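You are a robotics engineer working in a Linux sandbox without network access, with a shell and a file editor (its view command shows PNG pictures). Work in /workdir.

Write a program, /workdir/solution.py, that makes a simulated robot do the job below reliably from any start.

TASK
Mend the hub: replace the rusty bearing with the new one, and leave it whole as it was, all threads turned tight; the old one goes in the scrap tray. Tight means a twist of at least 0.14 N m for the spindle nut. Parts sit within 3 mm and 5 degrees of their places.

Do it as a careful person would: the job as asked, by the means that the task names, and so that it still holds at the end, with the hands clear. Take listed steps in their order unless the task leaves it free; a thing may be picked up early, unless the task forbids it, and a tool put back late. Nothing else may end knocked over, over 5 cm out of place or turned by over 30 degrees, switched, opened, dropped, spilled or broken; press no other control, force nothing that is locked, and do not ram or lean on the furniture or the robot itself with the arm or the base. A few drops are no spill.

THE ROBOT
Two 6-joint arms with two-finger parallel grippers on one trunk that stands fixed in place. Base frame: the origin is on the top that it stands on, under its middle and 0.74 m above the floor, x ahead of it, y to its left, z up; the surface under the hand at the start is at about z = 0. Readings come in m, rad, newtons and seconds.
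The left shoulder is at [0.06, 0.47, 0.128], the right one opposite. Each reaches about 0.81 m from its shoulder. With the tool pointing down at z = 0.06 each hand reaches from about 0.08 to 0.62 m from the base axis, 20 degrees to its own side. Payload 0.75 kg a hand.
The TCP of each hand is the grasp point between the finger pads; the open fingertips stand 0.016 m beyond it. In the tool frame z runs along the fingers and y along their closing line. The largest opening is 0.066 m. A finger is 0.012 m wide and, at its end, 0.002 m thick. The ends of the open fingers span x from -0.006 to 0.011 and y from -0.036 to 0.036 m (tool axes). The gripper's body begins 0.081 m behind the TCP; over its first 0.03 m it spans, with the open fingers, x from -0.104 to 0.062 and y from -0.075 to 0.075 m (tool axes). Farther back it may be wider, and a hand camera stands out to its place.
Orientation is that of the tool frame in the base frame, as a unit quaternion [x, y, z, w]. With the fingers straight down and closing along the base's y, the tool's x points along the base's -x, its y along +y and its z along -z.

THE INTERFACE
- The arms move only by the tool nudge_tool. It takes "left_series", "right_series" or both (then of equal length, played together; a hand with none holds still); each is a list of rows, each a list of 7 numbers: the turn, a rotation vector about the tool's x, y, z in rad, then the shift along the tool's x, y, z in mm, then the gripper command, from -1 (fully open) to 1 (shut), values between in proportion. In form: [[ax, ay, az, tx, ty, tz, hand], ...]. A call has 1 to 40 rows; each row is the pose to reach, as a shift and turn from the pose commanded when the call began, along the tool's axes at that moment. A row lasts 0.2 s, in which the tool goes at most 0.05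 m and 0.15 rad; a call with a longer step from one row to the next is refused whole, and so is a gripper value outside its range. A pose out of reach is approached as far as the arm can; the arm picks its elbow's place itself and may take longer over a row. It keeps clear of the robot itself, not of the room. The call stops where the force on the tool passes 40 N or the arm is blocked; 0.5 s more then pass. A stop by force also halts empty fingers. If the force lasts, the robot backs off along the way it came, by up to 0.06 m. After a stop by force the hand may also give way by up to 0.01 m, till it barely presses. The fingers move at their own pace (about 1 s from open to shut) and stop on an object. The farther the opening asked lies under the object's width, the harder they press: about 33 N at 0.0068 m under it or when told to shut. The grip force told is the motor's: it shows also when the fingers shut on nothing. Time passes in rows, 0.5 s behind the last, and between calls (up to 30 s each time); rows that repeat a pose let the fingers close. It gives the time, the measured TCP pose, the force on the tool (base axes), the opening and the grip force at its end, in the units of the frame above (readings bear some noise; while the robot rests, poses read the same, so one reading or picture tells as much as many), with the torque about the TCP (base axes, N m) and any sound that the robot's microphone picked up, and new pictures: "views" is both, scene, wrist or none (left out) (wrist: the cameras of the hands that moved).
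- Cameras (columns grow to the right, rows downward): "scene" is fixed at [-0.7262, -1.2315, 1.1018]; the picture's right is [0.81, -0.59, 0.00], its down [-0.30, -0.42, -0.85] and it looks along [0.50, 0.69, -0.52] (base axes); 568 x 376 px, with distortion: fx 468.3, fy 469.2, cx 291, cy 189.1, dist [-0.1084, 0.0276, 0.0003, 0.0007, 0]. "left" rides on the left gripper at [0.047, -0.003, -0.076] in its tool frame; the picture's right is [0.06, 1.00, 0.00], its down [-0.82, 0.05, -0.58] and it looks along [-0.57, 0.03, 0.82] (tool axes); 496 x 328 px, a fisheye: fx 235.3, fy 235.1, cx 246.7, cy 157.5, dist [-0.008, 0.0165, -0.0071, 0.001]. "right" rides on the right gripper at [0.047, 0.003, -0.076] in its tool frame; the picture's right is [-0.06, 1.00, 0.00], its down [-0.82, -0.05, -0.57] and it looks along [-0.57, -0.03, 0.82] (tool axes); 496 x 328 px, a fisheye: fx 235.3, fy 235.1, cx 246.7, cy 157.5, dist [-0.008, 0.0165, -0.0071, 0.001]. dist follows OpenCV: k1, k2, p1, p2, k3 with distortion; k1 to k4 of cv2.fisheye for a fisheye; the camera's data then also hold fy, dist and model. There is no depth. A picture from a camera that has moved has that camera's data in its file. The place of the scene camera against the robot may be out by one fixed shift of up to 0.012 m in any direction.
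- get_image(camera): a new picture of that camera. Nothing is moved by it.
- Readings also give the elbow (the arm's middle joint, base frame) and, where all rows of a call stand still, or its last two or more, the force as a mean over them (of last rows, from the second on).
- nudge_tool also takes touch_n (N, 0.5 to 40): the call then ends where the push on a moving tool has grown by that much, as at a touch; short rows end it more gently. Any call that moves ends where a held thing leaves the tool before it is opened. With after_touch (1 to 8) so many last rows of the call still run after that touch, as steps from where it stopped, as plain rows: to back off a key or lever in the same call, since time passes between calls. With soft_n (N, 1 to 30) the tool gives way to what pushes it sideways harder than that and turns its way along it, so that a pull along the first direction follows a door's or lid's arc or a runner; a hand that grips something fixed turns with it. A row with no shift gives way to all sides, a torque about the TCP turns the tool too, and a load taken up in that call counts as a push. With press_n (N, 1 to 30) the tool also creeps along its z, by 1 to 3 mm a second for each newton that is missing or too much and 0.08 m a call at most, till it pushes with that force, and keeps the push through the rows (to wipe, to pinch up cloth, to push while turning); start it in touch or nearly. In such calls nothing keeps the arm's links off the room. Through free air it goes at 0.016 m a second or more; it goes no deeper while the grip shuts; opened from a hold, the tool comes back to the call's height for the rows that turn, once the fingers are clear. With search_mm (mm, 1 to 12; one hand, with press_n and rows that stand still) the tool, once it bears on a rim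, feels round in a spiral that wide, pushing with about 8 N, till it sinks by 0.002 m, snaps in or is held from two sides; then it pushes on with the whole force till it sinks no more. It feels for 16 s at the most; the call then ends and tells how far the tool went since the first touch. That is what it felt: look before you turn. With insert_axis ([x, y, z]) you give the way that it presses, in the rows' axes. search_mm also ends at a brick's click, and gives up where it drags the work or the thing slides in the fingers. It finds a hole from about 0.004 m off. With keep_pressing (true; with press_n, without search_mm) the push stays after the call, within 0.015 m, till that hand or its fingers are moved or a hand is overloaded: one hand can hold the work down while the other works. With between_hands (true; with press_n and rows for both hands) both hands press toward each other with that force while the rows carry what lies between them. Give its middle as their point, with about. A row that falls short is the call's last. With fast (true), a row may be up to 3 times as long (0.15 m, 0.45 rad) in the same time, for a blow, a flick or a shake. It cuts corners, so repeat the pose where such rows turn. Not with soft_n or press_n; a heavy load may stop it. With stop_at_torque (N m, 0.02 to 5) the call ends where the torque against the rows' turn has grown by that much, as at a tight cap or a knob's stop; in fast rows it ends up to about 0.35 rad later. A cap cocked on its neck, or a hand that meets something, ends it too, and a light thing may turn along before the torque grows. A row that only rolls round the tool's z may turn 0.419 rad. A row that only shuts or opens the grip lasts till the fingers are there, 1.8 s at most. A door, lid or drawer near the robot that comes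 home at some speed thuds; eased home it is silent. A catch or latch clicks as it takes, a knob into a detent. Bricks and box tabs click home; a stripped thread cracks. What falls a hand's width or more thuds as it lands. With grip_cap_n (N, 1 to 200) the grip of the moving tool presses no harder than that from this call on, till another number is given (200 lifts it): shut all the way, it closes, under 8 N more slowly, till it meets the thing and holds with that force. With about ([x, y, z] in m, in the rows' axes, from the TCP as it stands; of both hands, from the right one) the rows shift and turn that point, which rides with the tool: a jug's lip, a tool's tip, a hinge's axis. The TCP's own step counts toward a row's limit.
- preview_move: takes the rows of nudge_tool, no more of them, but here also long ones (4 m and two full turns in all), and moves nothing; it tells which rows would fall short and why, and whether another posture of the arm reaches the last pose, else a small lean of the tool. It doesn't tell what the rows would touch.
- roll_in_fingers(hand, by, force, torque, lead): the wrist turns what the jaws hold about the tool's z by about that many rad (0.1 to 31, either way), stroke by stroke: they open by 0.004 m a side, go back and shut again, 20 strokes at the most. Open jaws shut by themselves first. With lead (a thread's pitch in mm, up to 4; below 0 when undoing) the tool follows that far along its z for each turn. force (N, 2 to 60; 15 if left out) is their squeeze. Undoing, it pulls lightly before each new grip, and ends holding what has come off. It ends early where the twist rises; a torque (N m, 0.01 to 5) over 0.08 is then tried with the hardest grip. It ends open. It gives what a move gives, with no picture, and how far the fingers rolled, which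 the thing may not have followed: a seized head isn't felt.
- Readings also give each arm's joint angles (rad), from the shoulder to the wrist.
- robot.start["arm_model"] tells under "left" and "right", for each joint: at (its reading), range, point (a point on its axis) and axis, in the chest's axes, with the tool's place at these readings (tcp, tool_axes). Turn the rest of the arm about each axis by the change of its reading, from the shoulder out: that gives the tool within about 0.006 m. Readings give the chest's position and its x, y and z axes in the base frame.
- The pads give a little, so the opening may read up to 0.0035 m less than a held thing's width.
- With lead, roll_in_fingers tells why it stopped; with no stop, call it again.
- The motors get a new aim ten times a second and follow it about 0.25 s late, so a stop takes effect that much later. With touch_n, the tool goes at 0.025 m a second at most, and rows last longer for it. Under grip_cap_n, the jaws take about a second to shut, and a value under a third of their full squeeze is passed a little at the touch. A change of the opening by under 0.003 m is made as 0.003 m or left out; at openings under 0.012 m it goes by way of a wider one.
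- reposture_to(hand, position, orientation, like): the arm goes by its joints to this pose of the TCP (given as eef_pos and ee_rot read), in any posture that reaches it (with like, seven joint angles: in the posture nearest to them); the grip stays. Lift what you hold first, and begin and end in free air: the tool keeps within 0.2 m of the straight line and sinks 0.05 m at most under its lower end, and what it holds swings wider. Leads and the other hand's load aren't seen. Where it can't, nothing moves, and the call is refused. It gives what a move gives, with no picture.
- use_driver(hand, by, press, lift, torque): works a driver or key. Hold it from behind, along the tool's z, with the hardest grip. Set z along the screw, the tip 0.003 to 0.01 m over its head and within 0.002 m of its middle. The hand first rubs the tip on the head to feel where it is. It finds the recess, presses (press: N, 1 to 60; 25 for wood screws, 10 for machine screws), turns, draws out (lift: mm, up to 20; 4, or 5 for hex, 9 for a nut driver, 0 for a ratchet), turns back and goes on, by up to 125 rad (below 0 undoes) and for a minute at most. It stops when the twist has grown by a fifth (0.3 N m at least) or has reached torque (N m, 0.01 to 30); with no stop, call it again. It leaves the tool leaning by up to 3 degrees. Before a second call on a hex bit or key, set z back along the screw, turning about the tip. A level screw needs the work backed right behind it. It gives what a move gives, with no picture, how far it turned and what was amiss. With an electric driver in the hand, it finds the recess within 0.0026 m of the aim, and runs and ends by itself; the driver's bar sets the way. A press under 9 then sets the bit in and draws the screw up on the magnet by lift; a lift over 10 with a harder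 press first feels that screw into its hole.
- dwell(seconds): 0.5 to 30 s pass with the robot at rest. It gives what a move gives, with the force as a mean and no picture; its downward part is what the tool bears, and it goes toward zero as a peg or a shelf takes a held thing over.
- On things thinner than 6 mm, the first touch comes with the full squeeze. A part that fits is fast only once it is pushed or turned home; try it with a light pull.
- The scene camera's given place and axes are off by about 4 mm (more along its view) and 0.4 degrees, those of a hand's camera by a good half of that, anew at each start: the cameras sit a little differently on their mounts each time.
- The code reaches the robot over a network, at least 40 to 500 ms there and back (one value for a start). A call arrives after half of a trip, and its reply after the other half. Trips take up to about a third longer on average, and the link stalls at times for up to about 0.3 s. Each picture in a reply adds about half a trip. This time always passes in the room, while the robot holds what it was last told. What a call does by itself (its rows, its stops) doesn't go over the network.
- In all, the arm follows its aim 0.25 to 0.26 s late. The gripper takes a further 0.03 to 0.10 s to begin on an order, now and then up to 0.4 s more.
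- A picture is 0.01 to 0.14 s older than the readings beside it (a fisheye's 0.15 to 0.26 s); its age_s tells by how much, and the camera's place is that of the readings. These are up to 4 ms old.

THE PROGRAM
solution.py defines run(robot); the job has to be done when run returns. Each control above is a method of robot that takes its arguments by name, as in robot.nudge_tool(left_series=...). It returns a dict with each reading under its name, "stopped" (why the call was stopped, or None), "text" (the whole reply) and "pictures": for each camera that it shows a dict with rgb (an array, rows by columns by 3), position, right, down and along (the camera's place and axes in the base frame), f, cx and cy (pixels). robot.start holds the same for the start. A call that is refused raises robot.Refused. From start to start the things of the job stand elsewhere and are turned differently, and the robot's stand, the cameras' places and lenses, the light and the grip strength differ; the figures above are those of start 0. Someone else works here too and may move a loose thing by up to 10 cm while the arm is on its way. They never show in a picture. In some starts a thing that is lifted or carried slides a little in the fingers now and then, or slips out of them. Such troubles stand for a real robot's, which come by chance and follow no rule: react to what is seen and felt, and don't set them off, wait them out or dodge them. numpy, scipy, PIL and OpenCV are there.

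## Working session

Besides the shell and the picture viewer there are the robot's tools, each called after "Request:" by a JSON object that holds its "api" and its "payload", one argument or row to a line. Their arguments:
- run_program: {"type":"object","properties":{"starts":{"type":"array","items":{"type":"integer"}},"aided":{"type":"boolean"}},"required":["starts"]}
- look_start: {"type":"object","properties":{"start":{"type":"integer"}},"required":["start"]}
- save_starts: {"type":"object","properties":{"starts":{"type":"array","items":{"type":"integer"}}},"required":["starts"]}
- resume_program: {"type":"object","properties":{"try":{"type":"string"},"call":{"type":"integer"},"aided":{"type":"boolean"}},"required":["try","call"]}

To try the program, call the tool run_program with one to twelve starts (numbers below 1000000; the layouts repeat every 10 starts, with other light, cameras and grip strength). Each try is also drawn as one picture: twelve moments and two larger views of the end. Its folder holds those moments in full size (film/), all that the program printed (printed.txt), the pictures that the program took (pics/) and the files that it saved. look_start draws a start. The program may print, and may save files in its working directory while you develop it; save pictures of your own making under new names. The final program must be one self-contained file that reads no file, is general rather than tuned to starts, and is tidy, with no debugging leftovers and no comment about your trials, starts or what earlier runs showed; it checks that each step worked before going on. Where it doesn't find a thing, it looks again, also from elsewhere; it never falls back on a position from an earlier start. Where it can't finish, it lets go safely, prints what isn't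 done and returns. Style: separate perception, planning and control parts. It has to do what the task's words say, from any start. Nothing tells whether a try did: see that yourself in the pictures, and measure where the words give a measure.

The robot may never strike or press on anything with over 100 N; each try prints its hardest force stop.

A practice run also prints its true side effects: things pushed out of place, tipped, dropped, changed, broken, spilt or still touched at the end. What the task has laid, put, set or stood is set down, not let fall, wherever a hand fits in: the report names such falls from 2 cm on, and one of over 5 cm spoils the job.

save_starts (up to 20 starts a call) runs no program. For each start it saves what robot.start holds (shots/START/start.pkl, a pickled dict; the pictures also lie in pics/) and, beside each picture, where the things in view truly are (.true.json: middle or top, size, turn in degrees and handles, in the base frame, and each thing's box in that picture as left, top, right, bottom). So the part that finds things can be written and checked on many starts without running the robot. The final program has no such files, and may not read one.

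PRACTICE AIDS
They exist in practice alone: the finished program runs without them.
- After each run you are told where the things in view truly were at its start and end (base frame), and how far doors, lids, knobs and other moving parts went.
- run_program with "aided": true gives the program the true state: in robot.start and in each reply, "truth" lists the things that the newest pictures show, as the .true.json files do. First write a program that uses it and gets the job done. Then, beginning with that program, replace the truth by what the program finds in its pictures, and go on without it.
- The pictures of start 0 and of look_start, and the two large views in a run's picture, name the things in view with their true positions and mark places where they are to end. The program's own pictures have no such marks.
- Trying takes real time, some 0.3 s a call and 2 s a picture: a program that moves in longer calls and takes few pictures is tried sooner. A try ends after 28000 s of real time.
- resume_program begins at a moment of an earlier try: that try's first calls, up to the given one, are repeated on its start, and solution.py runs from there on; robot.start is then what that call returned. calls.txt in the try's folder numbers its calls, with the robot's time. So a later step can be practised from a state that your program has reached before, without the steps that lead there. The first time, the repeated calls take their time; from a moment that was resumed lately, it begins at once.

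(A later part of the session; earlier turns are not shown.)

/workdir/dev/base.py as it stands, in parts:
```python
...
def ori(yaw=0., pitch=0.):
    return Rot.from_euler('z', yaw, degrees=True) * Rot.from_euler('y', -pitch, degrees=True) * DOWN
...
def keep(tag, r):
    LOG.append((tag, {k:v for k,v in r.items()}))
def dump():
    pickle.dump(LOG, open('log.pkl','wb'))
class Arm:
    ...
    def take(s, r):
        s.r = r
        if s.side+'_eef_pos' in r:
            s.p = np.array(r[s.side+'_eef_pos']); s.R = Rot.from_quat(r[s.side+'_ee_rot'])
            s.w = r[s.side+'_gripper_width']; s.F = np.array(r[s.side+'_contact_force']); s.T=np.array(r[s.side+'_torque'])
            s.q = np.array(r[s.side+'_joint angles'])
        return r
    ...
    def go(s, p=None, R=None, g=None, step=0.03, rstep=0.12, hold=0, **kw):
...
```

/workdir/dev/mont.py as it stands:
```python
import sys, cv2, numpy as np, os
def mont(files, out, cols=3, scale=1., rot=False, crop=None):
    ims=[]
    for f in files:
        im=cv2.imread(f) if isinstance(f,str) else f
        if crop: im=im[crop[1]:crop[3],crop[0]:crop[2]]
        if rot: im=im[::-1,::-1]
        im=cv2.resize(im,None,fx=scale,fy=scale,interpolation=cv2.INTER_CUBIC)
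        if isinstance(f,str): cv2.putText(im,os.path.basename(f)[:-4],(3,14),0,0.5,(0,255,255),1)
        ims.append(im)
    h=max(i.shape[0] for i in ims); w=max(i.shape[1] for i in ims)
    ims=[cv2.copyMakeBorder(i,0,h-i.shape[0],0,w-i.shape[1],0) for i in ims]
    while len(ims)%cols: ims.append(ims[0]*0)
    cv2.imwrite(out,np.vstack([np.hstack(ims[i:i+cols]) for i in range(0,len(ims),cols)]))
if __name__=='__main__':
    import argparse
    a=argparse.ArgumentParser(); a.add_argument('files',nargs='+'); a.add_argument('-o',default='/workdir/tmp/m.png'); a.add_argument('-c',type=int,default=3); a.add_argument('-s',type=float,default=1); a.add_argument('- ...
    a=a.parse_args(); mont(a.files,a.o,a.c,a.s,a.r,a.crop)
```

View /workdir/tmp/m.png

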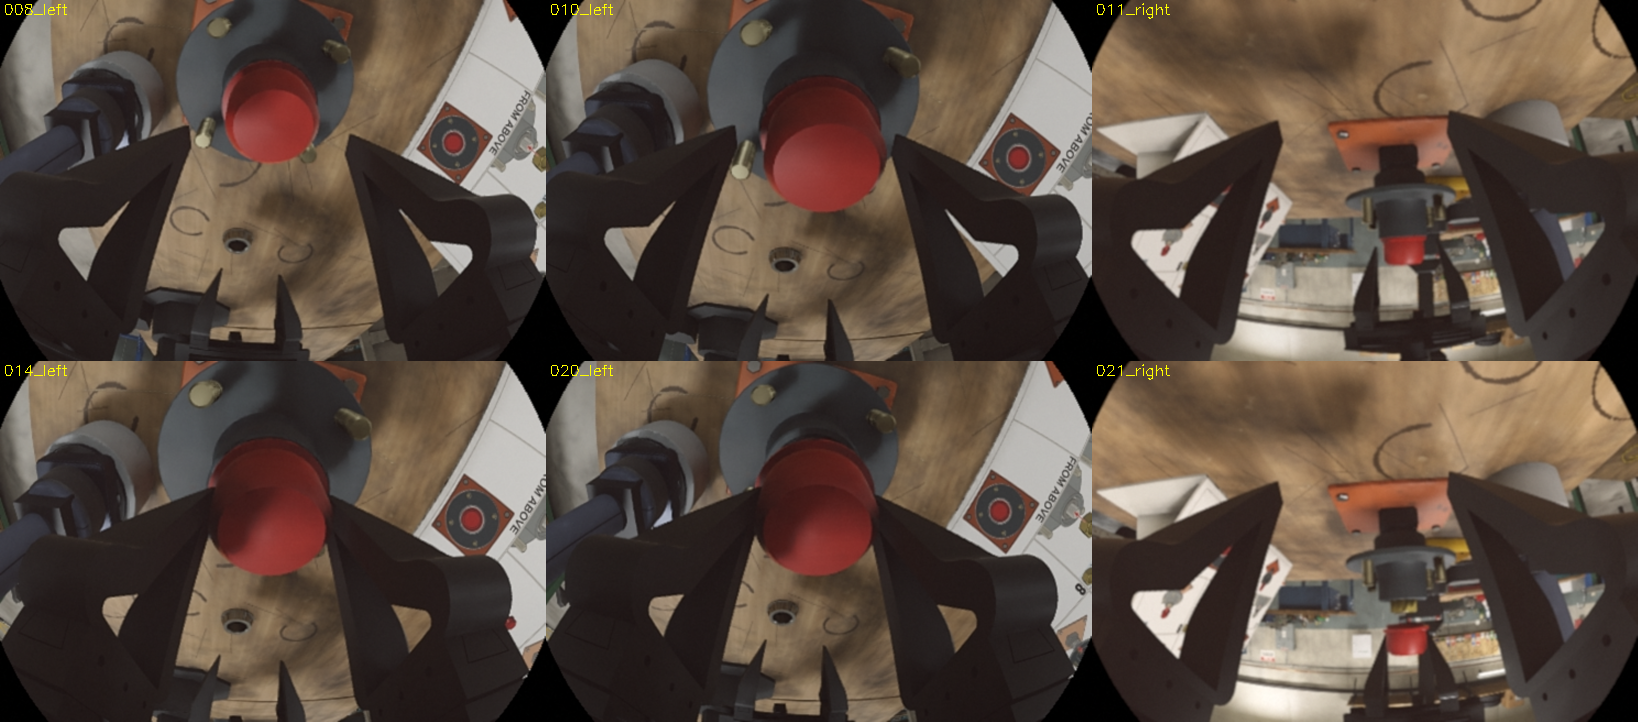

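```bash
cd /workdir; cat > dev/e3.py <<'EOF'
def run(robot):
    L = Arm(robot,'left')
    def sh(t): print(t,'err',((L.p-L.cp)*1000).round(1),'rot',np.degrees((L.R*L.cR.inv()).as_rotvec()).round(2),'F',L.F,'T',L.T,'q',L.q[[0,1,3,4,5,6]]); keep(t,{**L.r,'cp':L.cp.copy(),'cR':L.cR.as_quat()})
    L.go([0.2,0.2,0.3], ori(-60,0))
    L.go([0.134,0.05,0.2], ori(-80,0),hold=2); sh('a')
    for ax in (2,1,0):
        for d in [3]*5+[-3]*5:
            p=L.cp.copy(); p[ax]+=d/1000; L.go(p,hold=1); sh(f'{ax}{d:+d}')
    L.take(robot.dwell(seconds=3)); sh('dwell')
    L.go(g=1.,hold=3); sh('shut')
    for d in [10]*4+[-10]*4:
        p=L.cp.copy(); p[2]+=d/1000; L.go(p,step=0.004,hold=1); sh(f'{d:+d}')
    dump()
EOF
cat dev/base.py dev/e3.py > solution.py
```

```text
(no output)
```

Request:
{"api": "run_program", "payload": {
  "starts": [0]
}}

```text
start 0: the program ran to its end; ended at 60 s after 42 calls; force stops 0; side effects: none; picture: runs/006_start0/film.png
truly, at the start (base frame, m): new bearing middle [0.151, -0.19, 0.008], turned 143.0 degrees; four-stud hub middle [0.14, 0.05, 0.076], turned -90.0 degrees; red grease cap middle [0.14, 0.05, 0.125], turned -90.0 degrees; scrap tray top [0.054, 0.26, 0.004], turned -103.0 degrees; hub leaflet middle [0.447, 0.123, 0.133], turned -99.0 degrees; scrap tray middle [0.054, 0.26, 0.014], turned -103.0 degrees
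truly, at the end (base frame, m): new bearing middle [0.151, -0.19, 0.008], turned 143.0 degrees; four-stud hub middle [0.14, 0.05, 0.076], turned -90.0 degrees; red grease cap middle [0.14, 0.05, 0.125], turned -90.0 degrees; scrap tray top [0.054, 0.26, 0.004], turned -103.0 degrees; scrap tray middle [0.054, 0.26, 0.014], turned -103.0 degrees; hub leaflet middle [0.447, 0.123, 0.133], turned -99.0 degrees
3  0.02] q [ 1.391  0.229  1.365 -0.01   1.55  -0.009]
0+3 err [-1.   1.5 -0.2] rot [ 0.22 -0.63 -0.1 ] F [-3.7 13.6 -6.4] T [-0.32 -0.07  0.02] q [ 1.382  0.232  1.361 -0.01   1.55  -0.016]
0+3 err [-1.4  1.8  0.2] rot [ 0.22 -0.63 -0.1 ] F [-2.7 10.8 -3.4] T [-0.21 -0.07  0.04] q [ 1.377  0.232  1.358 -0.01   1.552 -0.023]
0+3 err [-1.2  1.5 -0.1] rot [ 0.22 -0.63 -0.1 ] F [-2.6 14.2 -6.3] T [-0.3  -0.06  0.03] q [ 1.37   0.236  1.356 -0.01   1.553 -0.03 ]
0-3 err [0.9 1.2 0.2] rot [ 0.22 -0.63 -0.18] F [-0.8  7.  -2.1] T [-0.12 -0.03 -0.02] q [ 1.372  0.236  1.354 -0.01   1.553 -0.03 ]
0-3 err [ 0.9  0.5 -0.1] rot [ 0.22 -0.63 -0.18] F [-0.3  2.6  0.3] T [ 0.   -0.04 -0.04] q [ 1.379  0.237  1.354 -0.01   1.553 -0.023]
0-3 err [ 2.3  0.2 -0.3] rot [ 0.22 -0.63 -0.18] F [ 1.2 -2.   2.8] T [ 0.07  0.01 -0.04] q [ 1.382  0.237  1.354 -0.01   1.553 -0.017]
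0-3 err [ 1.3  0.1 -0.8] rot [ 0.29 -0.54 -0.18] F [ 2.  -5.4  5.6] T [ 0.19  0.06 -0.06] q [ 1.391  0.237  1.356 -0.01   1.553 -0.009]
0-3 err [ 1.6 -0.4 -1.4] rot [ 0.45 -0.53 -0.18] F [ 0.9 -7.1  5.3] T [ 0.15  0.01 -0.04] q [ 1.398  0.237  1.358 -0.01   1.553 -0.003]
dwell err [ 1.3 -0.1 -2.1] rot [ 0.45 -0.53 -0.34] F [ 1.1 -4.4  3.5] T [ 0.13  0.   -0.02] q [ 1.398  0.237  1.36  -0.01   1.552 -0.003]
shut err [ 0.7  0.  -2.3] rot [ 0.54 -0.6  -0.1 ] F [0.3 1.8 0.1] T [-0.05  0.1   0.  ] q [ 1.401  0.237  1.361 -0.012  1.552  0.002]
+10 err [ 0.4  0.6 -4.8] rot [ 0.86 -0.58 -0.1 ] F [-1.1 10.2 -6.4] T [-0.38  0.02  0.02] q [ 1.401  0.237  1.337 -0.012  1.581  0.002]
+10 err [ 0.   0.5 -4.5] rot [ 0.7  -0.59 -0.1 ] F [-1.8 11.4 -7.1] T [-0.39  0.03 -0.02] q [ 1.401  0.237  1.302 -0.012  1.614  0.002]
+10 err [ 0.   0.6 -4. ] rot [ 0.54 -0.6  -0.18] F [-0.9 12.4 -7. ] T [-0.36  0.02  0.01] q [ 1.401  0.237  1.267 -0.012  1.648  0.002]
+10 err [-0.5  0.8 -3.3] rot [ 0.38 -0.62 -0.18] F [-1.6 14.5 -7.7] T [-0.35  0.04  0.02] q [ 1.403  0.237  1.23  -0.012  1.681  0.002]
-10 err [-0.2 -0.3 -1.2] rot [ 0.38 -0.62 -0.18] F [ 0.6 -5.7  5.9] T [ 0.33  0.09 -0.03] q [ 1.403  0.237  1.257 -0.012  1.653  0.002]
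-10 err [-0.2 -0.6 -1.2] rot [ 0.54 -0.6  -0.18] F [ 1.1 -5.7  5.3] T [ 0.34  0.12 -0.01] q [ 1.403  0.237  1.29  -0.012  1.621  0.002]
-10 err [-0.1 -0.8 -1. ] rot [ 0.54 -0.6  -0.18] F [ 0.6 -6.3  5.6] T [ 0.35  0.07 -0.03] q [ 1.403  0.239  1.321 -0.012  1.59   0.002]
-10 err [-0.1 -1.4 -0.1] rot [ 0.31 -0.71 -0.34] F [ 0.3 -4.7  4.8] T [ 0.33  0.07 -0.02] q [ 1.403  0.239  1.353 -0.014  1.555  0.002]
```

```bash
cd /workdir; cd $(ls -d runs/*/ | tail -1); cut -c1-230 printed.txt
```

```text
a err [ 2.   4.8 -1.4] rot [ 0.54 -0.6   0.14] F [-0.6  8.8 -1.3] T [0.38 0.01 0.  ] q [ 1.395  0.222  1.381 -0.012  1.548  0.   ]
2+3 err [ 2.2  3.3 -1.7] rot [ 0.22 -0.63  0.14] F [-1.8 14.4 -5.4] T [-0.35 -0.08  0.04] q [ 1.395  0.222  1.37  -0.012  1.552  0.   ]
2+3 err [ 2.   2.3 -0.6] rot [ 0.14 -0.72 -0.02] F [-2.4 14.  -7.3] T [-0.37 -0.1   0.01] q [ 1.396  0.225  1.354 -0.012  1.564  0.   ]
2+3 err [ 1.6  2.  -1.2] rot [ 0.22 -0.63 -0.02] F [-1.4 13.1 -6.4] T [-0.35 -0.07 -0.01] q [ 1.398  0.225  1.344 -0.012  1.574  0.   ]
2+3 err [ 1.4  1.7 -0.6] rot [ 0.14 -0.72 -0.02] F [-1.9 14.3 -6.4] T [-0.34 -0.07  0.  ] q [ 1.398  0.227  1.33  -0.012  1.587  0.   ]
2+3 err [ 0.8  1.8 -1.2] rot [ 0.22 -0.63 -0.18] F [-1.2 14.  -5.9] T [-0.36 -0.1   0.  ] q [ 1.4    0.227  1.323 -0.012  1.595  0.   ]
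2-3 err [0.7 1.7 1.8] rot [ 0.22 -0.63 -0.18] F [-0.6  6.4  0.2] T [ 0.33  0.03 -0.01] q [ 1.4    0.227  1.321 -0.012  1.595  0.   ]
2-3 err [1.1 0.1 4. ] rot [-0.18 -0.75 -0.02] F [ 0.5 -1.9  6.3] T [ 0.37  0.03 -0.01] q [ 1.4    0.227  1.325 -0.012  1.587  0.   ]
2-3 err [0.6 0.4 2.9] rot [-0.1  -0.66 -0.18] F [ 0.5 -1.6  6.2] T [0.35 0.02 0.  ] q [ 1.4    0.227  1.337 -0.012  1.574  0.   ]
2-3 err [ 0.5 -0.1  3.5] rot [-0.18 -0.75 -0.18] F [ 0.4 -3.   6.7] T [ 0.38  0.06 -0.01] q [ 1.401  0.229  1.346 -0.012  1.564  0.   ]
2-3 err [ 0.6 -0.3  3.4] rot [-0.18 -0.75 -0.18] F [ 1.  -1.9  5.8] T [0.37 0.05 0.01] q [ 1.401  0.229  1.354 -0.012  1.555  0.   ]
1+3 err [ 0.  -1.5 -0.7] rot [ 0.38 -0.62 -0.18] F [ 1.  -6.2  5.5] T [ 0.34  0.05 -0.02] q [ 1.401  0.229  1.368 -0.01   1.55   0.   ]
1+3 err [-0.3 -2.2 -5.2] rot [ 0.85 -0.41 -0.18] F [ 1.6 -9.4  5. ] T [0.38 0.03 0.03] q [ 1.401  0.229  1.382 -0.01   1.546  0.   ]
1+3 err [-0.2 -2.7 -9.7] rot [ 1.66 -0.34 -0.18] F [  1.8 -13.6   4.3] T [0.24 0.04 0.  ] q [ 1.4    0.229  1.398 -0.01   1.541  0.   ]
1+3 err [ -0.4  -3.1 -12.2] rot [ 1.89 -0.24 -0.1 ] F [  2.2 -16.    4. ] T [0.38 0.02 0.03] q [ 1.4    0.223  1.412 -0.01   1.538  0.   ]
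1+3 err [ -0.1  -3.2 -12.6] rot [ 1.89 -0.24 -0.1 ] F [  1.3 -16.    3.5] T [0.38 0.05 0.03] q [ 1.398  0.215  1.428 -0.01   1.532 -0.002]
1-3 err [  0.3  -0.2 -12.4] rot [ 1.89 -0.24 -0.1 ] F [-1.4  2.4 -5.9] T [-0.06 -0.04  0.02] q [ 1.396  0.215  1.428 -0.01   1.532 -0.003]
1-3 err [ 0.7  0.5 -9.1] rot [ 1.33 -0.37 -0.1 ] F [-1.4  6.1 -5.8] T [-0.27 -0.05 -0.03] q [ 1.396  0.215  1.417 -0.01   1.532 -0.002]
1-3 err [ 0.9  1.4 -4.6] rot [ 0.78 -0.5  -0.1 ] F [-1.2 10.4 -6.7] T [-0.34 -0.07 -0.06] q [ 1.396  0.213  1.401 -0.01   1.536 -0.002]
1-3 err [ 1.1  1.7 -0.6] rot [ 0.13 -0.56 -0.18] F [-2.  14.7 -6.2] T [-0.37 -0.09 -0.01] q [ 1.398  0.216  1.384 -0.01   1.543 -0.002]
1-3 err [ 0.6  2.2 -0.4] rot [ 0.13 -0.56 -0.18] F [-2.3 13.9 -6.5] T [-0.38 -0.08 -0.03] q [ 1.4    0.225  1.372 -0.01   1.546 -0.002]
0+3 err [-1.4  1.6  0.3] rot [ 0.22 -0.63 -0.1 ] F [-2.9 13.9 -6.1] T [-0.33 -0.02  0.01] q [ 1.396  0.227  1.367 -0.01   1.55  -0.002]
0+3 err [-1.8  1.6  0.2] rot [ 0.22 -0.63 -0.18] F [-2.1 11.  -4.4] T [-0.23 -0.03  0.02] q [ 1.391  0.229  1.365 -0.01   1.55  -0.009]
0+3 err [-1.   1.5 -0.2] rot [ 0.22 -0.63 -0.1 ] F [-3.7 13.6 -6.4] T [-0.32 -0.07  0.02] q [ 1.382  0.232  1.361 -0.01   1.55  -0.016]
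0+3 err [-1.4  1.8  0.2] rot [ 0.22 -0.63 -0.1 ] F [-2.7 10.8 -3.4] T [-0.21 -0.07  0.04] q [ 1.377  0.232  1.358 -0.01   1.552 -0.023]
0+3 err [-1.2  1.5 -0.1] rot [ 0.22 -0.63 -0.1 ] F [-2.6 14.2 -6.3] T [-0.3  -0.06  0.03] q [ 1.37   0.236  1.356 -0.01   1.553 -0.03 ]
0-3 err [0.9 1.2 0.2] rot [ 0.22 -0.63 -0.18] F [-0.8  7.  -2.1] T [-0.12 -0.03 -0.02] q [ 1.372  0.236  1.354 -0.01   1.553 -0.03 ]
0-3 err [ 0.9  0.5 -0.1] rot [ 0.22 -0.63 -0.18] F [-0.3  2.6  0.3] T [ 0.   -0.04 -0.04] q [ 1.379  0.237  1.354 -0.01   1.553 -0.023]
0-3 err [ 2.3  0.2 -0.3] rot [ 0.22 -0.63 -0.18] F [ 1.2 -2.   2.8] T [ 0.07  0.01 -0.04] q [ 1.382  0.237  1.354 -0.01   1.553 -0.017]
0-3 err [ 1.3  0.1 -0.8] rot [ 0.29 -0.54 -0.18] F [ 2.  -5.4  5.6] T [ 0.19  0.06 -0.06] q [ 1.391  0.237  1.356 -0.01   1.553 -0.009]
0-3 err [ 1.6 -0.4 -1.4] rot [ 0.45 -0.53 -0.18] F [ 0.9 -7.1  5.3] T [ 0.15  0.01 -0.04] q [ 1.398  0.237  1.358 -0.01   1.553 -0.003]
dwell err [ 1.3 -0.1 -2.1] rot [ 0.45 -0.53 -0.34] F [ 1.1 -4.4  3.5] T [ 0.13  0.   -0.02] q [ 1.398  0.237  1.36  -0.01   1.552 -0.003]
shut err [ 0.7  0.  -2.3] rot [ 0.54 -0.6  -0.1 ] F [0.3 1.8 0.1] T [-0.05  0.1   0.  ] q [ 1.401  0.237  1.361 -0.012  1.552  0.002]
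+10 err [ 0.4  0.6 -4.8] rot [ 0.86 -0.58 -0.1 ] F [-1.1 10.2 -6.4] T [-0.38  0.02  0.02] q [ 1.401  0.237  1.337 -0.012  1.581  0.002]
+10 err [ 0.   0.5 -4.5] rot [ 0.7  -0.59 -0.1 ] F [-1.8 11.4 -7.1] T [-0.39  0.03 -0.02] q [ 1.401  0.237  1.302 -0.012  1.614  0.002]
+10 err [ 0.   0.6 -4. ] rot [ 0.54 -0.6  -0.18] F [-0.9 12.4 -7. ] T [-0.36  0.02  0.01] q [ 1.401  0.237  1.267 -0.012  1.648  0.002]
+10 err [-0.5  0.8 -3.3] rot [ 0.38 -0.62 -0.18] F [-1.6 14.5 -7.7] T [-0.35  0.04  0.02] q [ 1.403  0.237  1.23  -0.012  1.681  0.002]
-10 err [-0.2 -0.3 -1.2] rot [ 0.38 -0.62 -0.18] F [ 0.6 -5.7  5.9] T [ 0.33  0.09 -0.03] q [ 1.403  0.237  1.257 -0.012  1.653  0.002]
-10 err [-0.2 -0.6 -1.2] rot [ 0.54 -0.6  -0.18] F [ 1.1 -5.7  5.3] T [ 0.34  0.12 -0.01] q [ 1.403  0.237  1.29  -0.012  1.621  0.002]
-10 err [-0.1 -0.8 -1. ] rot [ 0.54 -0.6  -0.18] F [ 0.6 -6.3  5.6] T [ 0.35  0.07 -0.03] q [ 1.403  0.239  1.321 -0.012  1.59   0.002]
-10 err [-0.1 -1.4 -0.1] rot [ 0.31 -0.71 -0.34] F [ 0.3 -4.7  4.8] T [ 0.33  0.07 -0.02] q [ 1.403  0.239  1.353 -0.014  1.555  0.002]
```

```bash
cd /workdir; cat > dev/kin.py <<'EOF'
import numpy as np
from scipy.spatial.transform import Rotation as Rot
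JOINTS=[0,1,3,4,5,6]
class Kin:
    def __init__(s, model, chest):
        s.q0=np.array(model['at'])[JOINTS]; s.pt=np.array(model['point'])[JOINTS]+np.array(chest)
        ax=np.array(model['axis'])[JOINTS]; s.ax=ax/np.linalg.norm(ax,axis=1,keepdims=True)
        s.p0=np.array(model['tcp'])+np.array(chest); s.R0=Rot.from_matrix(np.array(model['tool_axes']).T).as_matrix()
        s.lim=np.array(model['range'])[JOINTS]
    def chain(s,q):
        R=np.eye(3); t=np.zeros(3); pts=[]; axs=[]
        for i in range(6):
            pts.append(R@s.pt[i]+t); axs.append(R@s.ax[i])
            Ri=Rot.from_rotvec(s.ax[i]*(q[i]-s.q0[i])).as_matrix()
            t=R@(s.pt[i]-Ri@s.pt[i])+t; R=R@Ri
        p=R@s.p0+t; pts=np.array(pts); axs=np.array(axs)
        return p,R@s.R0,np.vstack([np.cross(axs,p-pts).T,axs.T]),pts
    def fk(s,q): return s.chain(q)[:2]
    def ik(s,p,R,q):
        q=np.array(q,float)
        for _ in range(40):
            p1,R1,J,_=s.chain(q); e=np.r_[p-p1,Rot.from_matrix(R@R1.T).as_rotvec()]
            if np.linalg.norm(e)<1e-6: break
            d=np.linalg.solve(J.T@J+1e-6*np.eye(6),J.T@e); q+=d*min(1,0.3/np.abs(d).max())
        return q
EOF
python3 -c "
import sys; sys.path.insert(0,'dev')
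from camlib import *; from kin import *
st=pickle.load(open('shots/0/start.pkl','rb'))
K=Kin(st['arm_model']['left'],st['chest position'])
print(st['arm_model']['left']['tool_axes'], Rot.from_quat(st['left_ee_rot']).as_matrix())
L=pickle.load(open('runs/006_start0/log.pkl','rb'))
for t,r in L:
    q=np.array(r['left_joint angles'])[JOINTS]
    p,R,J,_=K.chain(q)
    qc=K.ik(r['cp'],Rot.from_quat(r['cR']).as_matrix(),q)
    tau=J.T@np.r_[r['left_contact_force'],r['left_torque']]
    print(t,'fk-read',((p-r['left_eef_pos'])*1000).round(1),'cmd-q',((qc-q)*1000).round(0),'tau',(-tau).round(2))
"
```

```text
[[-1.0, 0.0007, 0.0048], [0.0007, 1.0, 0.0037], [-0.0048, 0.0038, -1.0]] [[-1.     0.    -0.006]
 [-0.     1.     0.004]
 [ 0.006  0.004 -1.   ]]
a fk-read [ 0.1 -0.1 -0.6] cmd-q [  1.   9. -19.  12.   2.  -1.] tau [ 0.42 -0.31 -2.6   0.24 -2.12  0.  ]
2+3 fk-read [ 0.2 -0.   0. ] cmd-q [  1.   9. -18.  12.   8.  -1.] tau [ 0.39 -0.86 -4.24  0.15 -2.53 -0.04]
2+3 fk-read [ 0.2 -0.2 -0.6] cmd-q [  0.   6. -12.  12.   6.  -1.] tau [ 0.07 -1.62 -4.68  0.03 -2.45 -0.02]
2+3 fk-read [-0.3 -0.   0. ] cmd-q [ -2.   6. -12.  12.   6.  -1.] tau [ 0.39 -1.31 -4.18  0.17 -2.27  0.01]
2+3 fk-read [-0.  -0.1 -0.2] cmd-q [-2.  4. -8. 12.  3. -1.] tau [ 0.28 -1.17 -4.39  0.11 -2.53 -0.  ]
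2+3 fk-read [-0.3 -0.1 -0.5] cmd-q [ -4.   4. -12.  12.   5.  -1.] tau [ 0.54 -0.94 -4.1   0.26 -2.42 -0.01]
2-3 fk-read [-0.1 -0.4  0.1] cmd-q [-4.  4.  1. 12. -5. -1.] tau [ 0.22  0.31 -1.51  0.13 -1.61  0.01]
2-3 fk-read [-0.4  0.4 -0.3] cmd-q [-4.  4.  7. 12. -7. -1.] tau [0.06 2.15 1.9  0.08 0.02 0.01]
2-3 fk-read [ 0.2 -0.1  0.2] cmd-q [-4.  4.  5. 12. -4. -1.] tau [ 0.09  2.16  1.84  0.1  -0.01  0.  ]
2-3 fk-read [-0.1 -0.  -1. ] cmd-q [-5.  2.  6. 12. -4. -1.] tau [-0.07  2.24  2.24 -0.    0.22  0.01]
2-3 fk-read [-0.2 -0.  -0.3] cmd-q [-5.  2.  8. 12. -5. -1.] tau [ 0.29  1.95  1.79  0.16  0.04 -0.01]
1+3 fk-read [-0.3 -0.  -0.4] cmd-q [-6. -8.  8. 10. -4. -2.] tau [-0.06  1.55  2.6   0.01  0.9   0.02]
1+3 fk-read [-0.3 -0.2 -0.1] cmd-q [ -7. -19.   9.  10.  -5.  -3.] tau [ 0.01  1.1   3.12  0.04  1.51 -0.03]
1+3 fk-read [-0.4 -0.3 -0.3] cmd-q [ -8. -29.   7.  10.  -4.  -5.] tau [-0.25  0.71  3.99 -0.1   2.47  0.  ]
1+3 fk-read [-0.7 -0.1  0.6] cmd-q [ -9. -34.   8.  10.  -5.  -6.] tau [-0.23  0.31  4.33 -0.06  2.82 -0.03]
1+3 fk-read [-0.7 -0.1 -0.4] cmd-q [ -8. -36.   6.  10.  -3.  -5.] tau [-0.61  0.12  4.18 -0.27  2.78 -0.03]
1-3 fk-read [-0.3  0.1 -0.6] cmd-q [ -5. -26.  -8.  10.   1.  -3.] tau [-0.37 -2.23 -2.24 -0.18 -0.42 -0.02]
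1-3 fk-read [-0.2 -0.  -0.7] cmd-q [ -4. -15. -12.  10.   5.  -3.] tau [-0.15 -1.76 -2.8  -0.07 -0.95  0.03]
1-3 fk-read [-0.  -0.4  0.4] cmd-q [ -2.  -3. -10.  10.   5.  -1.] tau [ 0.22 -1.75 -3.87  0.12 -1.73  0.06]
1-3 fk-read [-0.6 -0.2  0.2] cmd-q [-3.  5. -8. 10.  3. -0.] tau [ 0.26 -1.17 -4.57  0.12 -2.58  0.01]
1-3 fk-read [-0.5 -0.3 -0.2] cmd-q [ -4.   6. -10.  10.   4.   1.] tau [ 0.04 -1.36 -4.48  0.02 -2.42  0.03]
0+3 fk-read [ 0.2  0.2 -0.2] cmd-q [-7.  6. -8. 10.  1. -6.] tau [-0.15 -1.24 -4.43 -0.14 -2.5  -0.01]
0+3 fk-read [-0.2  0.  -0.4] cmd-q [-9.  6. -9. 10.  2. -6.] tau [ 0.   -0.83 -3.4  -0.04 -2.   -0.02]
0+3 fk-read [-0.  -0.2 -0.1] cmd-q [-6.  5. -8. 10.  2. -6.] tau [-0.41 -1.39 -4.49 -0.22 -2.48 -0.02]
0+3 fk-read [-0.5 -0.3  0.4] cmd-q [-8.  7. -8. 10.  1. -5.] tau [-0.18 -0.42 -3.08 -0.09 -2.   -0.04]
0+3 fk-read [-0.7  0.1 -0.4] cmd-q [-8.  5. -9. 10.  1. -5.] tau [ 0.18 -1.35 -4.55  0.04 -2.57 -0.03]
0-3 fk-read [-0.5 -0.2 -0.1] cmd-q [-3.  3. -4. 10.  0.  2.] tau [ 0.25 -0.27 -1.95  0.12 -1.28  0.02]
0-3 fk-read [-0.5 -0.1 -0.2] cmd-q [-3. -0. -1. 10. -1.  1.] tau [ 0.05  0.32 -0.44  0.08 -0.51  0.04]
0-3 fk-read [-0.1 -0.1  0. ] cmd-q [ 0. -2.  2. 10. -1.  2.] tau [0.3  0.97 1.22 0.17 0.37 0.04]
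0-3 fk-read [ 0.  -0.3 -0.1] cmd-q [-2. -4.  3. 10. -2.  1.] tau [0.36 1.79 2.65 0.19 0.93 0.06]
0-3 fk-read [-0.3  0.1 -0.1] cmd-q [-2. -6.  4. 10. -3.  2.] tau [-0.2   1.61  2.91 -0.04  1.27  0.04]
dwell fk-read [-0. -0.  0.] cmd-q [-2. -6.  2. 10. -2.  2.] tau [0.11 1.05 1.86 0.1  0.77 0.02]
shut fk-read [-0.3 -0.1 -0.1] cmd-q [-5. -6.  1. 12. -2. -3.] tau [ 0.26  0.2  -0.3   0.01 -0.31  0.  ]
+10 fk-read [-0.2  0.2 -0.4] cmd-q [-5. -6. -9. 12.  2. -3.] tau [ 0.32 -1.56 -3.59  0.03 -1.66 -0.02]
+10 fk-read [ 0.3  0.1 -0.2] cmd-q [-5. -5. -8. 12.  3. -3.] tau [ 0.07 -1.64 -3.93 -0.08 -1.91  0.02]
+10 fk-read [ 0.2  0.3 -0.2] cmd-q [ -5.  -3. -10.  12.   3.  -3.] tau [ 0.55 -1.42 -3.95  0.15 -2.11 -0.01]
+10 fk-read [-0.2  0.1  0.2] cmd-q [ -7.   1. -12.  12.   5.  -3.] tau [ 0.41 -1.35 -4.4   0.06 -2.56 -0.02]
-10 fk-read [-0.3  0.3 -0. ] cmd-q [-7. -3. -0. 12. -2. -3.] tau [-0.2   1.6   2.43 -0.09  0.8   0.03]
-10 fk-read [-0.2  0.2  0.1] cmd-q [-7. -5.  4. 12. -4. -3.] tau [ 0.03  1.38  2.31 -0.02  0.8   0.01]
-10 fk-read [-0.3 -0.  -0.2] cmd-q [-7. -8.  7. 12. -7. -3.] tau [-0.24  1.52  2.55 -0.09  0.89  0.03]
-10 fk-read [ 0.2  0.1 -0.7] cmd-q [-7. -8.  9. 14. -5. -3.] tau [-0.24  1.38  2.06 -0.1   0.59  0.03]
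```

```bash
cd /workdir; cat > dev/e4.py <<'EOF'
def run(robot):
    for side,sg in (('left',1),('right',-1)):
        L = Arm(robot,side); K=Kin(robot.start['arm_model'][side],robot.start['chest position'])
        L.go([0.2,sg*0.3,0.3], ori(-sg*50,0))
        for p,yaw in (([0.14,sg*0.05,0.2],-80),([0.16,-sg*0.03,0.2],-80),([0.2,sg*0.22,0.09],-60)):
            L.go([p[0],p[1],0.2], ori(sg*yaw,0),hold=2);L.go(p,hold=2)
            q0=K.ik(L.cp,L.cR.as_matrix(),L.q[JOINTS])
            sgn=np.array([1,1,-1,1,1,1])
            out=[]
            for d,h in ((0.03,2),(0.04,2),(-0.03,2),(-0.04,0),(-0.04,5),(0.04,0),(0.04,5)):
                qc=q0+d*sgn; pc,Rc=K.fk(qc); L.go(pc,Rot.from_matrix(Rc),hold=h)
                out.append(((qc-L.q[JOINTS])*1000*sgn).round(0))
                keep('b',{**L.r,'qc':qc,'side':side})
            out=np.array(out,int)
            print(side,p,'+',out[1],'-',out[4],'band',out[1]-out[4],'rep',out[0]-out[1],out[3]-out[4],out[5]-out[6],out[6]-out[1])
        L.go([0.2,sg*0.3,0.3], ori(-sg*50,0))
    dump()
EOF
cat dev/base.py dev/kin.py dev/e4.py > solution.py
```

```text
(no output)
```

Request:
{"api": "run_program", "payload": {
  "starts": [0,2,7],
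  "aided": true
}}

```text
start 0: the program ran to its end; ended at 98 s after 58 calls; force stops 0; side effects: none; picture: runs/007_start0/film.png
truly, at the start (base frame, m): new bearing middle [0.151, -0.19, 0.008], turned 143.0 degrees; four-stud hub middle [0.14, 0.05, 0.076], turned -90.0 degrees; red grease cap middle [0.14, 0.05, 0.125], turned -90.0 degrees; scrap tray top [0.054, 0.26, 0.004], turned -103.0 degrees; hub leaflet middle [0.447, 0.123, 0.133], turned -99.0 degrees; scrap tray middle [0.054, 0.26, 0.014], turned -103.0 degrees
truly, at the end (base frame, m): new bearing middle [0.151, -0.19, 0.008], turned 143.0 degrees; four-stud hub middle [0.14, 0.05, 0.076], turned -90.0 degrees; red grease cap middle [0.14, 0.05, 0.125], turned -90.0 degrees; scrap tray top [0.054, 0.26, 0.004], turned -103.0 degrees; scrap tray middle [0.054, 0.26, 0.014], turned -103.0 degrees; hub leaflet middle [0.447, 0.123, 0.133], turned -99.0 degrees
left [0.14, 0.05, 0.2] + [-4  3  7 17  2  1] - [ -7 -32  -7  11  -8 -11] band [ 3 35 14  6 10 12] rep [ 1  7  4  1  0 -2] [ 0 -2 -1 -2 -2  0] [1 2 4 2 2 2] [ -3   1   5   0   3 -11]
left [0.16, -0.03, 0.2] + [ -2 -14 -20  14 -11  -1] - [ -7 -49 -23   7 -12  -3] band [ 5 35  3  7  1  2] rep [-2  7 15 -1 10  2] [-2 -1 -2  0 -2 -2] [1 2 5 2 2 2] [ 0 10 14  5  7  5]
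left [0.2, 0.22, 0.09] + [-1 12  8 10  0  0] - [ -6 -16  -7   4  -8  -9] band [ 5 28 15  6  8  9] rep [-3  0  4  1  6 -2] [ 0 -2 -2  0  0  0] [2 1 2 0 2 1] [-2  0  0  4  2 -7]
right [0.14, -0.05, 0.2] + [ 0 -3 10 12  3  2] - [ -7 -39  -3  11  -4  -8] band [ 7 36 13  1  7 10] rep [-2  1  4  6  4 -4] [-2 -2 -4  0 -2 -2] [2 0 2 2 2 1] [-2  4  4  5  3 -1]
right [0.16, 0.03, 0.2] + [-2 -4  9 14  2  2] - [ -6 -42   7   9   3  -5] band [ 4 38  2  5 -1  7] rep [-2  3  4  4 -3  1] [ 0 -1 -3 -2 -2 -1] [2 4 5 2 2 2] [-2  2  9  3  7  0]
right [0.2, -0.22, 0.09] + [-1 10 13 17  4 -9] - [ -8 -23  -2  11  -4 -12] band [ 7 33 15  6  8  3] rep [ 2 -2  1 -3 -1  6] [0 0 0 0 0 0] [0 2 3 7 1 0] [-2 -9 -3 -5  2  3]

start 2: the program ran to its end; ended at 94 s after 58 calls; force stops 0; side effects: none; picture: runs/007_start2/film.png
truly, at the start (base frame, m): new bearing middle [0.181, 0.196, 0.008], turned 2.0 degrees; four-stud hub middle [0.16, 0.05, 0.076], turned 90.0 degrees; red grease cap middle [0.16, 0.05, 0.125], turned 90.0 degrees; scrap tray top [0.132, -0.114, 0.004], turned 97.0 degrees
truly, at the end (base frame, m): new bearing middle [0.181, 0.196, 0.008], turned 2.0 degrees; four-stud hub middle [0.16, 0.05, 0.076], turned 90.0 degrees; red grease cap middle [0.16, 0.05, 0.125], turned 90.0 degrees; scrap tray top [0.132, -0.114, 0.004], turned 97.0 degrees; scrap tray middle [0.132, -0.114, 0.014], turned 97.0 degrees
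left [0.14, 0.05, 0.2] + [-1  3  7 10  2  0] - [ -4 -29  -7   4  -7  -5] band [ 3 32 14  6  9  5] rep [-1 -1 -3 -3 -2 -1] [-2  0 -2  0 -1  0] [2 2 3 4 6 0] [-2  0  0  0  1 -4]
left [0.16, -0.03, 0.2] + [ 0 -4 -5 12 -7 -2] - [ -3 -38  -9   5  -8  -5] band [ 3 34  4  7  1  3] rep [ 1  1 -1 -3  3  2] [-2  0  0 -1  0  0] [2 4 6 1 4 4] [  0  -7 -14  -3  -7   5]
left [0.2, 0.22, 0.09] + [4 8 7 7 5 1] - [ -1 -16  -8  -2  -5  -7] band [ 5 24 15  9 10  8] rep [ 2 -1  2 -1  0  8] [ 0 -2 -2  0  0  0] [2 2 2 0 3 5] [ 0  5  5  2  0 -3]
right [0.14, -0.05, 0.2] + [-1 -3  5 17  1  2] - [ -3 -33   0  11  -2  -3] band [ 2 30  5  6  3  5] rep [-1  4  4  1  0 -2] [-1 -1  0  0  0 -2] [0 4 4 3 1 0] [ 2  1  5 -1  2 -2]
right [0.16, 0.03, 0.2] + [-1 -3 13 17  7  3] - [ -6 -35   5  12   0  -2] band [ 5 32  8  5  7  5] rep [ 2 -1 -3 -4 -5  2] [ 0 -2  0 -1  2 -2] [0 0 0 0 0 2] [ -2  -5 -10   0  -7   0]
right [0.2, -0.22, 0.09] + [ 5  2  6 12  2 -1] - [ -2 -24  -7  14  -8 -10] band [ 7 26 13 -2 10  9] rep [-3 -1 -1  2  1  0] [ 2  0  0 -7  0  7] [2 2 4 1 2 2] [-4  5  2  4  0 -4]

start 7: the program ran to its end; ended at 96 s after 58 calls; force stops 0; side effects: none; picture: runs/007_start7/film.png
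truly, at the start (base frame, m): new bearing middle [0.247, -0.062, 0.008], turned 151.0 degrees; four-stud hub middle [0.14, 0.05, 0.076], turned -90.0 degrees; red grease cap middle [0.14, 0.05, 0.125], turned -90.0 degrees; scrap tray top [0.178, 0.32, 0.004], turned -70.0 degrees; scrap tray middle [0.178, 0.32, 0.014], turned -70.0 degrees; hub leaflet middle [0.427, 0.148, 0.133], turned -85.0 degrees
truly, at the end (base frame, m): new bearing middle [0.247, -0.062, 0.008], turned 151.0 degrees; four-stud hub middle [0.14, 0.05, 0.076], turned -90.0 degrees; red grease cap middle [0.14, 0.05, 0.125], turned -90.0 degrees; scrap tray top [0.178, 0.32, 0.004], turned -70.0 degrees; scrap tray middle [0.178, 0.32, 0.014], turned -70.0 degrees; hub leaflet middle [0.427, 0.148, 0.133], turned -85.0 degrees
left [0.14, 0.05, 0.2] + [ 0  4 13 14  4  1] - [ -9 -34  -2   9  -9  -8] band [ 9 38 15  5 13  9] rep [-2  1  2  0  4 -2] [ 0 -1 -2  0  0  0] [0 1 5 0 2 2] [-4 -1 -9  0 -3 -6]
left [0.16, -0.03, 0.2] + [-2 -4  3 16 -4 -1] - [ -2 -45  -9  12  -7  -3] band [ 0 41 12  4  3  2] rep [2 3 2 0 2 2] [ 0 -2 -2  0  0  0] [1 5 7 1 5 0] [  0 -17 -30   0 -12   1]
left [0.2, 0.22, 0.09] + [4 6 8 9 6 0] - [ -5 -21  -7   4  -4  -7] band [ 9 27 15  5 10  7] rep [-1 -3 -1  0  2  0] [ 0 -2 -2  0  0  0] [1 3 3 2 4 0] [ -5  -3 -10   5 -13  -2]
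right [0.14, -0.05, 0.2] + [ 4 -1 15 14  4  6] - [ -6 -35  -1   7  -2  -6] band [10 34 16  7  6 12] rep [-1  1  0 -3  1 -1] [ 0 -2 -1  0  0  0] [1 2 3 2 0 2] [-3  5  5 -4  4 -7]
right [0.16, 0.03, 0.2] + [ -2 -14 -10  17  -8  -1] - [ -6 -64 -42   5 -22  -3] band [ 4 50 32 12 14  2] rep [ 0 -3 -4 -4  0  0] [ 0 -2  0  0  0 -2] [0 2 2 0 2 2] [  0  -9 -19   0 -14  -2]
right [0.2, -0.22, 0.09] + [-1  7 12 10  2 -9] - [ -1 -17  -5   9 -10  -7] band [ 0 24 17  1 12 -2] rep [4 2 2 6 1 4] [ 0  0 -2 -2  0  0] [4 2 4 0 2 2] [-4 -3  3  4  5  0]
```

```bash
cd /workdir
cat > dev/base.py <<'EOF'
import numpy as np, cv2, json, pickle, time
from scipy.spatial.transform import Rotation as Rot
np.set_printoptions(precision=4, suppress=True, linewidth=200)
DOWN = Rot.from_quat([0, 1, 0, 0])
def ori(yaw=0., pitch=0., roll=0.):
    return (Rot.from_euler('z', yaw, degrees=True) * Rot.from_euler('y', -pitch, degrees=True)* Rot.from_euler('x', roll, degrees=True) * DOWN).as_matrix()
LOG=[]
def keep(tag, r):
    LOG.append((tag, {k:v for k,v in r.items()}))
def dump():
    pickle.dump(LOG, open('log.pkl','wb'))
def extra(r): return [l for l in r['text'].split('\n') if not l.startswith(('left_','right_','chest','time','left joints','right joints'))]
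def tr(r,*names):
    for t in r.get('truth') or []:
        if 'centre' in t and (any(n in t['name'] for n in names) if names else not any(n in t['name'] for n in ('leaflet','tray'))): print('   T',t['name'],t['centre'],t['size'],'yaw',t['yaw'],'tilt',t['tilt'],t['foot_top_z'])
def rv(R): return Rot.from_matrix(R).as_rotvec()
MODEL=None
class Arm:
    def __init__(s, robot, side):
        s.robot, s.side = robot, side
        m=robot.start.get('arm_model') or MODEL
        s.K=Kin(m[side],robot.start['chest position'])
        s.take(robot.start); s.s=np.full(6,0.5)
        s.tp,s.tR=s.p.copy(),s.R
        s.g = -1. if s.w>0.064 else 1.
    def take(s, r):
        s.r = r
        if s.side+'_eef_pos' in r:
            s.w = r[s.side+'_gripper_width']; s.F = np.array(r[s.side+'_contact_force']); s.T=np.array(r[s.side+'_torque'])
            s.q = np.array(r[s.side+'_joint angles'])[JOINTS]
            s.p = np.array(r[s.side+'_eef_pos']); s.R=Rot.from_quat(r[s.side+'_ee_rot']).as_matrix()
            s.q = s.K.ik(s.p,s.R,s.q)*0.5+s.q*0.5
        return r
    def band(s,q):
        p,_,_,pts=s.K.chain(q); reach=np.linalg.norm((pts[4]-pts[0])[:2])
        W=np.array([4,12+42*reach,12,4,7,6])/1000.
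        lo=np.array([-4,-W[1]*1000+2,-6,8,-5,-5])/1000.
        return lo,W
    def show(s, tag=''):
        print(tag,s.side[0],'p',s.p,'err',((s.p-s.tp)*1000).round(1),np.degrees(rv(s.R@s.tR.T)).round(1),'F',s.F,'T',s.T,'w',s.w,s.r.get(s.side+'_grasp_force'),*extra(s.r))
    def go(s, p=None, R=None, g=None, step=0.03, rstep=0.11, hold=2, n=None, **kw):
        p = s.tp if p is None else np.array(p, float); R = s.tR if R is None else R
        if g is not None: s.g = g
        s.tp,s.tR=p,R
        p0,R0=s.K.fk(s.q); d=p-p0; w=rv(R@R0.T)
        n = min(int(max(1, np.ceil(np.linalg.norm(d)/step), np.ceil(np.linalg.norm(w)/rstep))),40-hold)
        lo,W=s.band(s.q); cq=s.q+lo+s.s*W; cp,cR=s.K.fk(cq)
        q=s.q.copy(); qa=q.copy(); st=s.s.copy(); rows=[]
        for k in range(1,n+1):
            q=s.K.ik(p0+d*k/n,Rot.from_rotvec(w*k/n).as_matrix()@R0,q)
            mv=np.abs(q-qa)>0.0012
            st[mv]=(q>qa)[mv]; qa[mv]=q[mv]
            lo,W=s.band(q); pk,Rk=s.K.fk(qa+lo+st*W)
            rows.append([*map(float,rv(cR.T@Rk)),*map(float,cR.T@(pk-cp)*1000),float(s.g)])
        rows += [rows[-1]]*hold
        r = s.take(s.robot.nudge_tool(**{s.side+'_series': rows}, **kw)); s.s=st
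        if r['stopped']: print('STOPPED', r['stopped'])
        return r
    def fine(s,p=None,R=None,tol=0.0008,n=4,**kw):
        s.go(p,R,**kw)
        for i in range(n):
            if np.linalg.norm(s.p-s.tp)<tol and np.linalg.norm(rv(s.R@s.tR.T))<0.007: break
            s.go()
        return i
    def raw(s,rows,**kw):
        r=s.take(s.robot.nudge_tool(**{s.side+'_series': [[float(x) for x in r] for r in rows]}, **kw))
        if r['stopped']: print('STOPPED', r['stopped'])
        return r
    def grip(s,g,hold=2,**kw):
        s.g=g; return s.raw([[0]*6+[g]]*hold,**kw)
    def pic(s, tag=''):
        r = s.robot.get_image(camera=s.side)
        keep(tag, {**s.r, **r})
        return r
def gopen(w): return float(np.clip(1-2*w/0.066,-1,1))
EOF
cat > dev/e5.py <<'EOF'
def run(robot):
    L = Arm(robot,'left'); R = Arm(robot,'right')
    L.go([0.2,0.2,0.3], ori(-60,0)); L.show()
    R.go([0.2,-0.28,0.2], ori(85,30))
    R.go([0.16,-0.16,0.10], ori(90,35)); R.show('R')
    L.go([0.135,0.05,0.18], ori(-80,0)); L.show()
    print(L.fine()); L.show()
    L.go([0.135,0.05,0.132],step=0.01); L.show(); print(L.fine()); L.show()
    L.grip(1.); L.show('shut')
    L.go([0.135,0.05,0.18],step=0.005); L.show('pull')
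    L.go([0.26,0.17,0.18]); L.show()
    L.go([0.26,0.17,0.04]); L.show()
    for z in (0.03,0.025,0.02):
        L.go([0.26,0.17,z],step=0.003); L.show()
    L.grip(-1); tr(L.pic())
    L.go([0.26,0.17,0.2]); L.go([0.135,0.05,0.17]); L.fine(); L.pic()
    L.fine([0.135,0.02,0.145]); L.show(); L.pic()
    L.fine([0.135,0.05,0.145]); L.show(); tr(L.pic())
    R.pic()
    dump()
EOF
python3 - <<'EOF'
import pickle
st=pickle.load(open('/workdir/shots/0/start.pkl','rb'))
open('/workdir/dev/model.py','w').write('MODEL='+repr(st['arm_model'])+'\n')
EOF
cat > dev/mk.sh <<'EOF'
cd /workdir; cat dev/base.py dev/kin.py dev/model.py "$@" > solution.py
EOF
cat > dev/last.sh <<'EOF'
cd /workdir; cd $(ls -d runs/*/ | tail -1); pwd; tail -1 calls.txt; [ -n "$P" ] && cut -c1-230 printed.txt; python3 /workdir/dev/mont.py $(ls pics/*.png | grep -v 000_) "$@"
EOF
sh dev/mk.sh dev/e5.py
```

```text
(no output)
```

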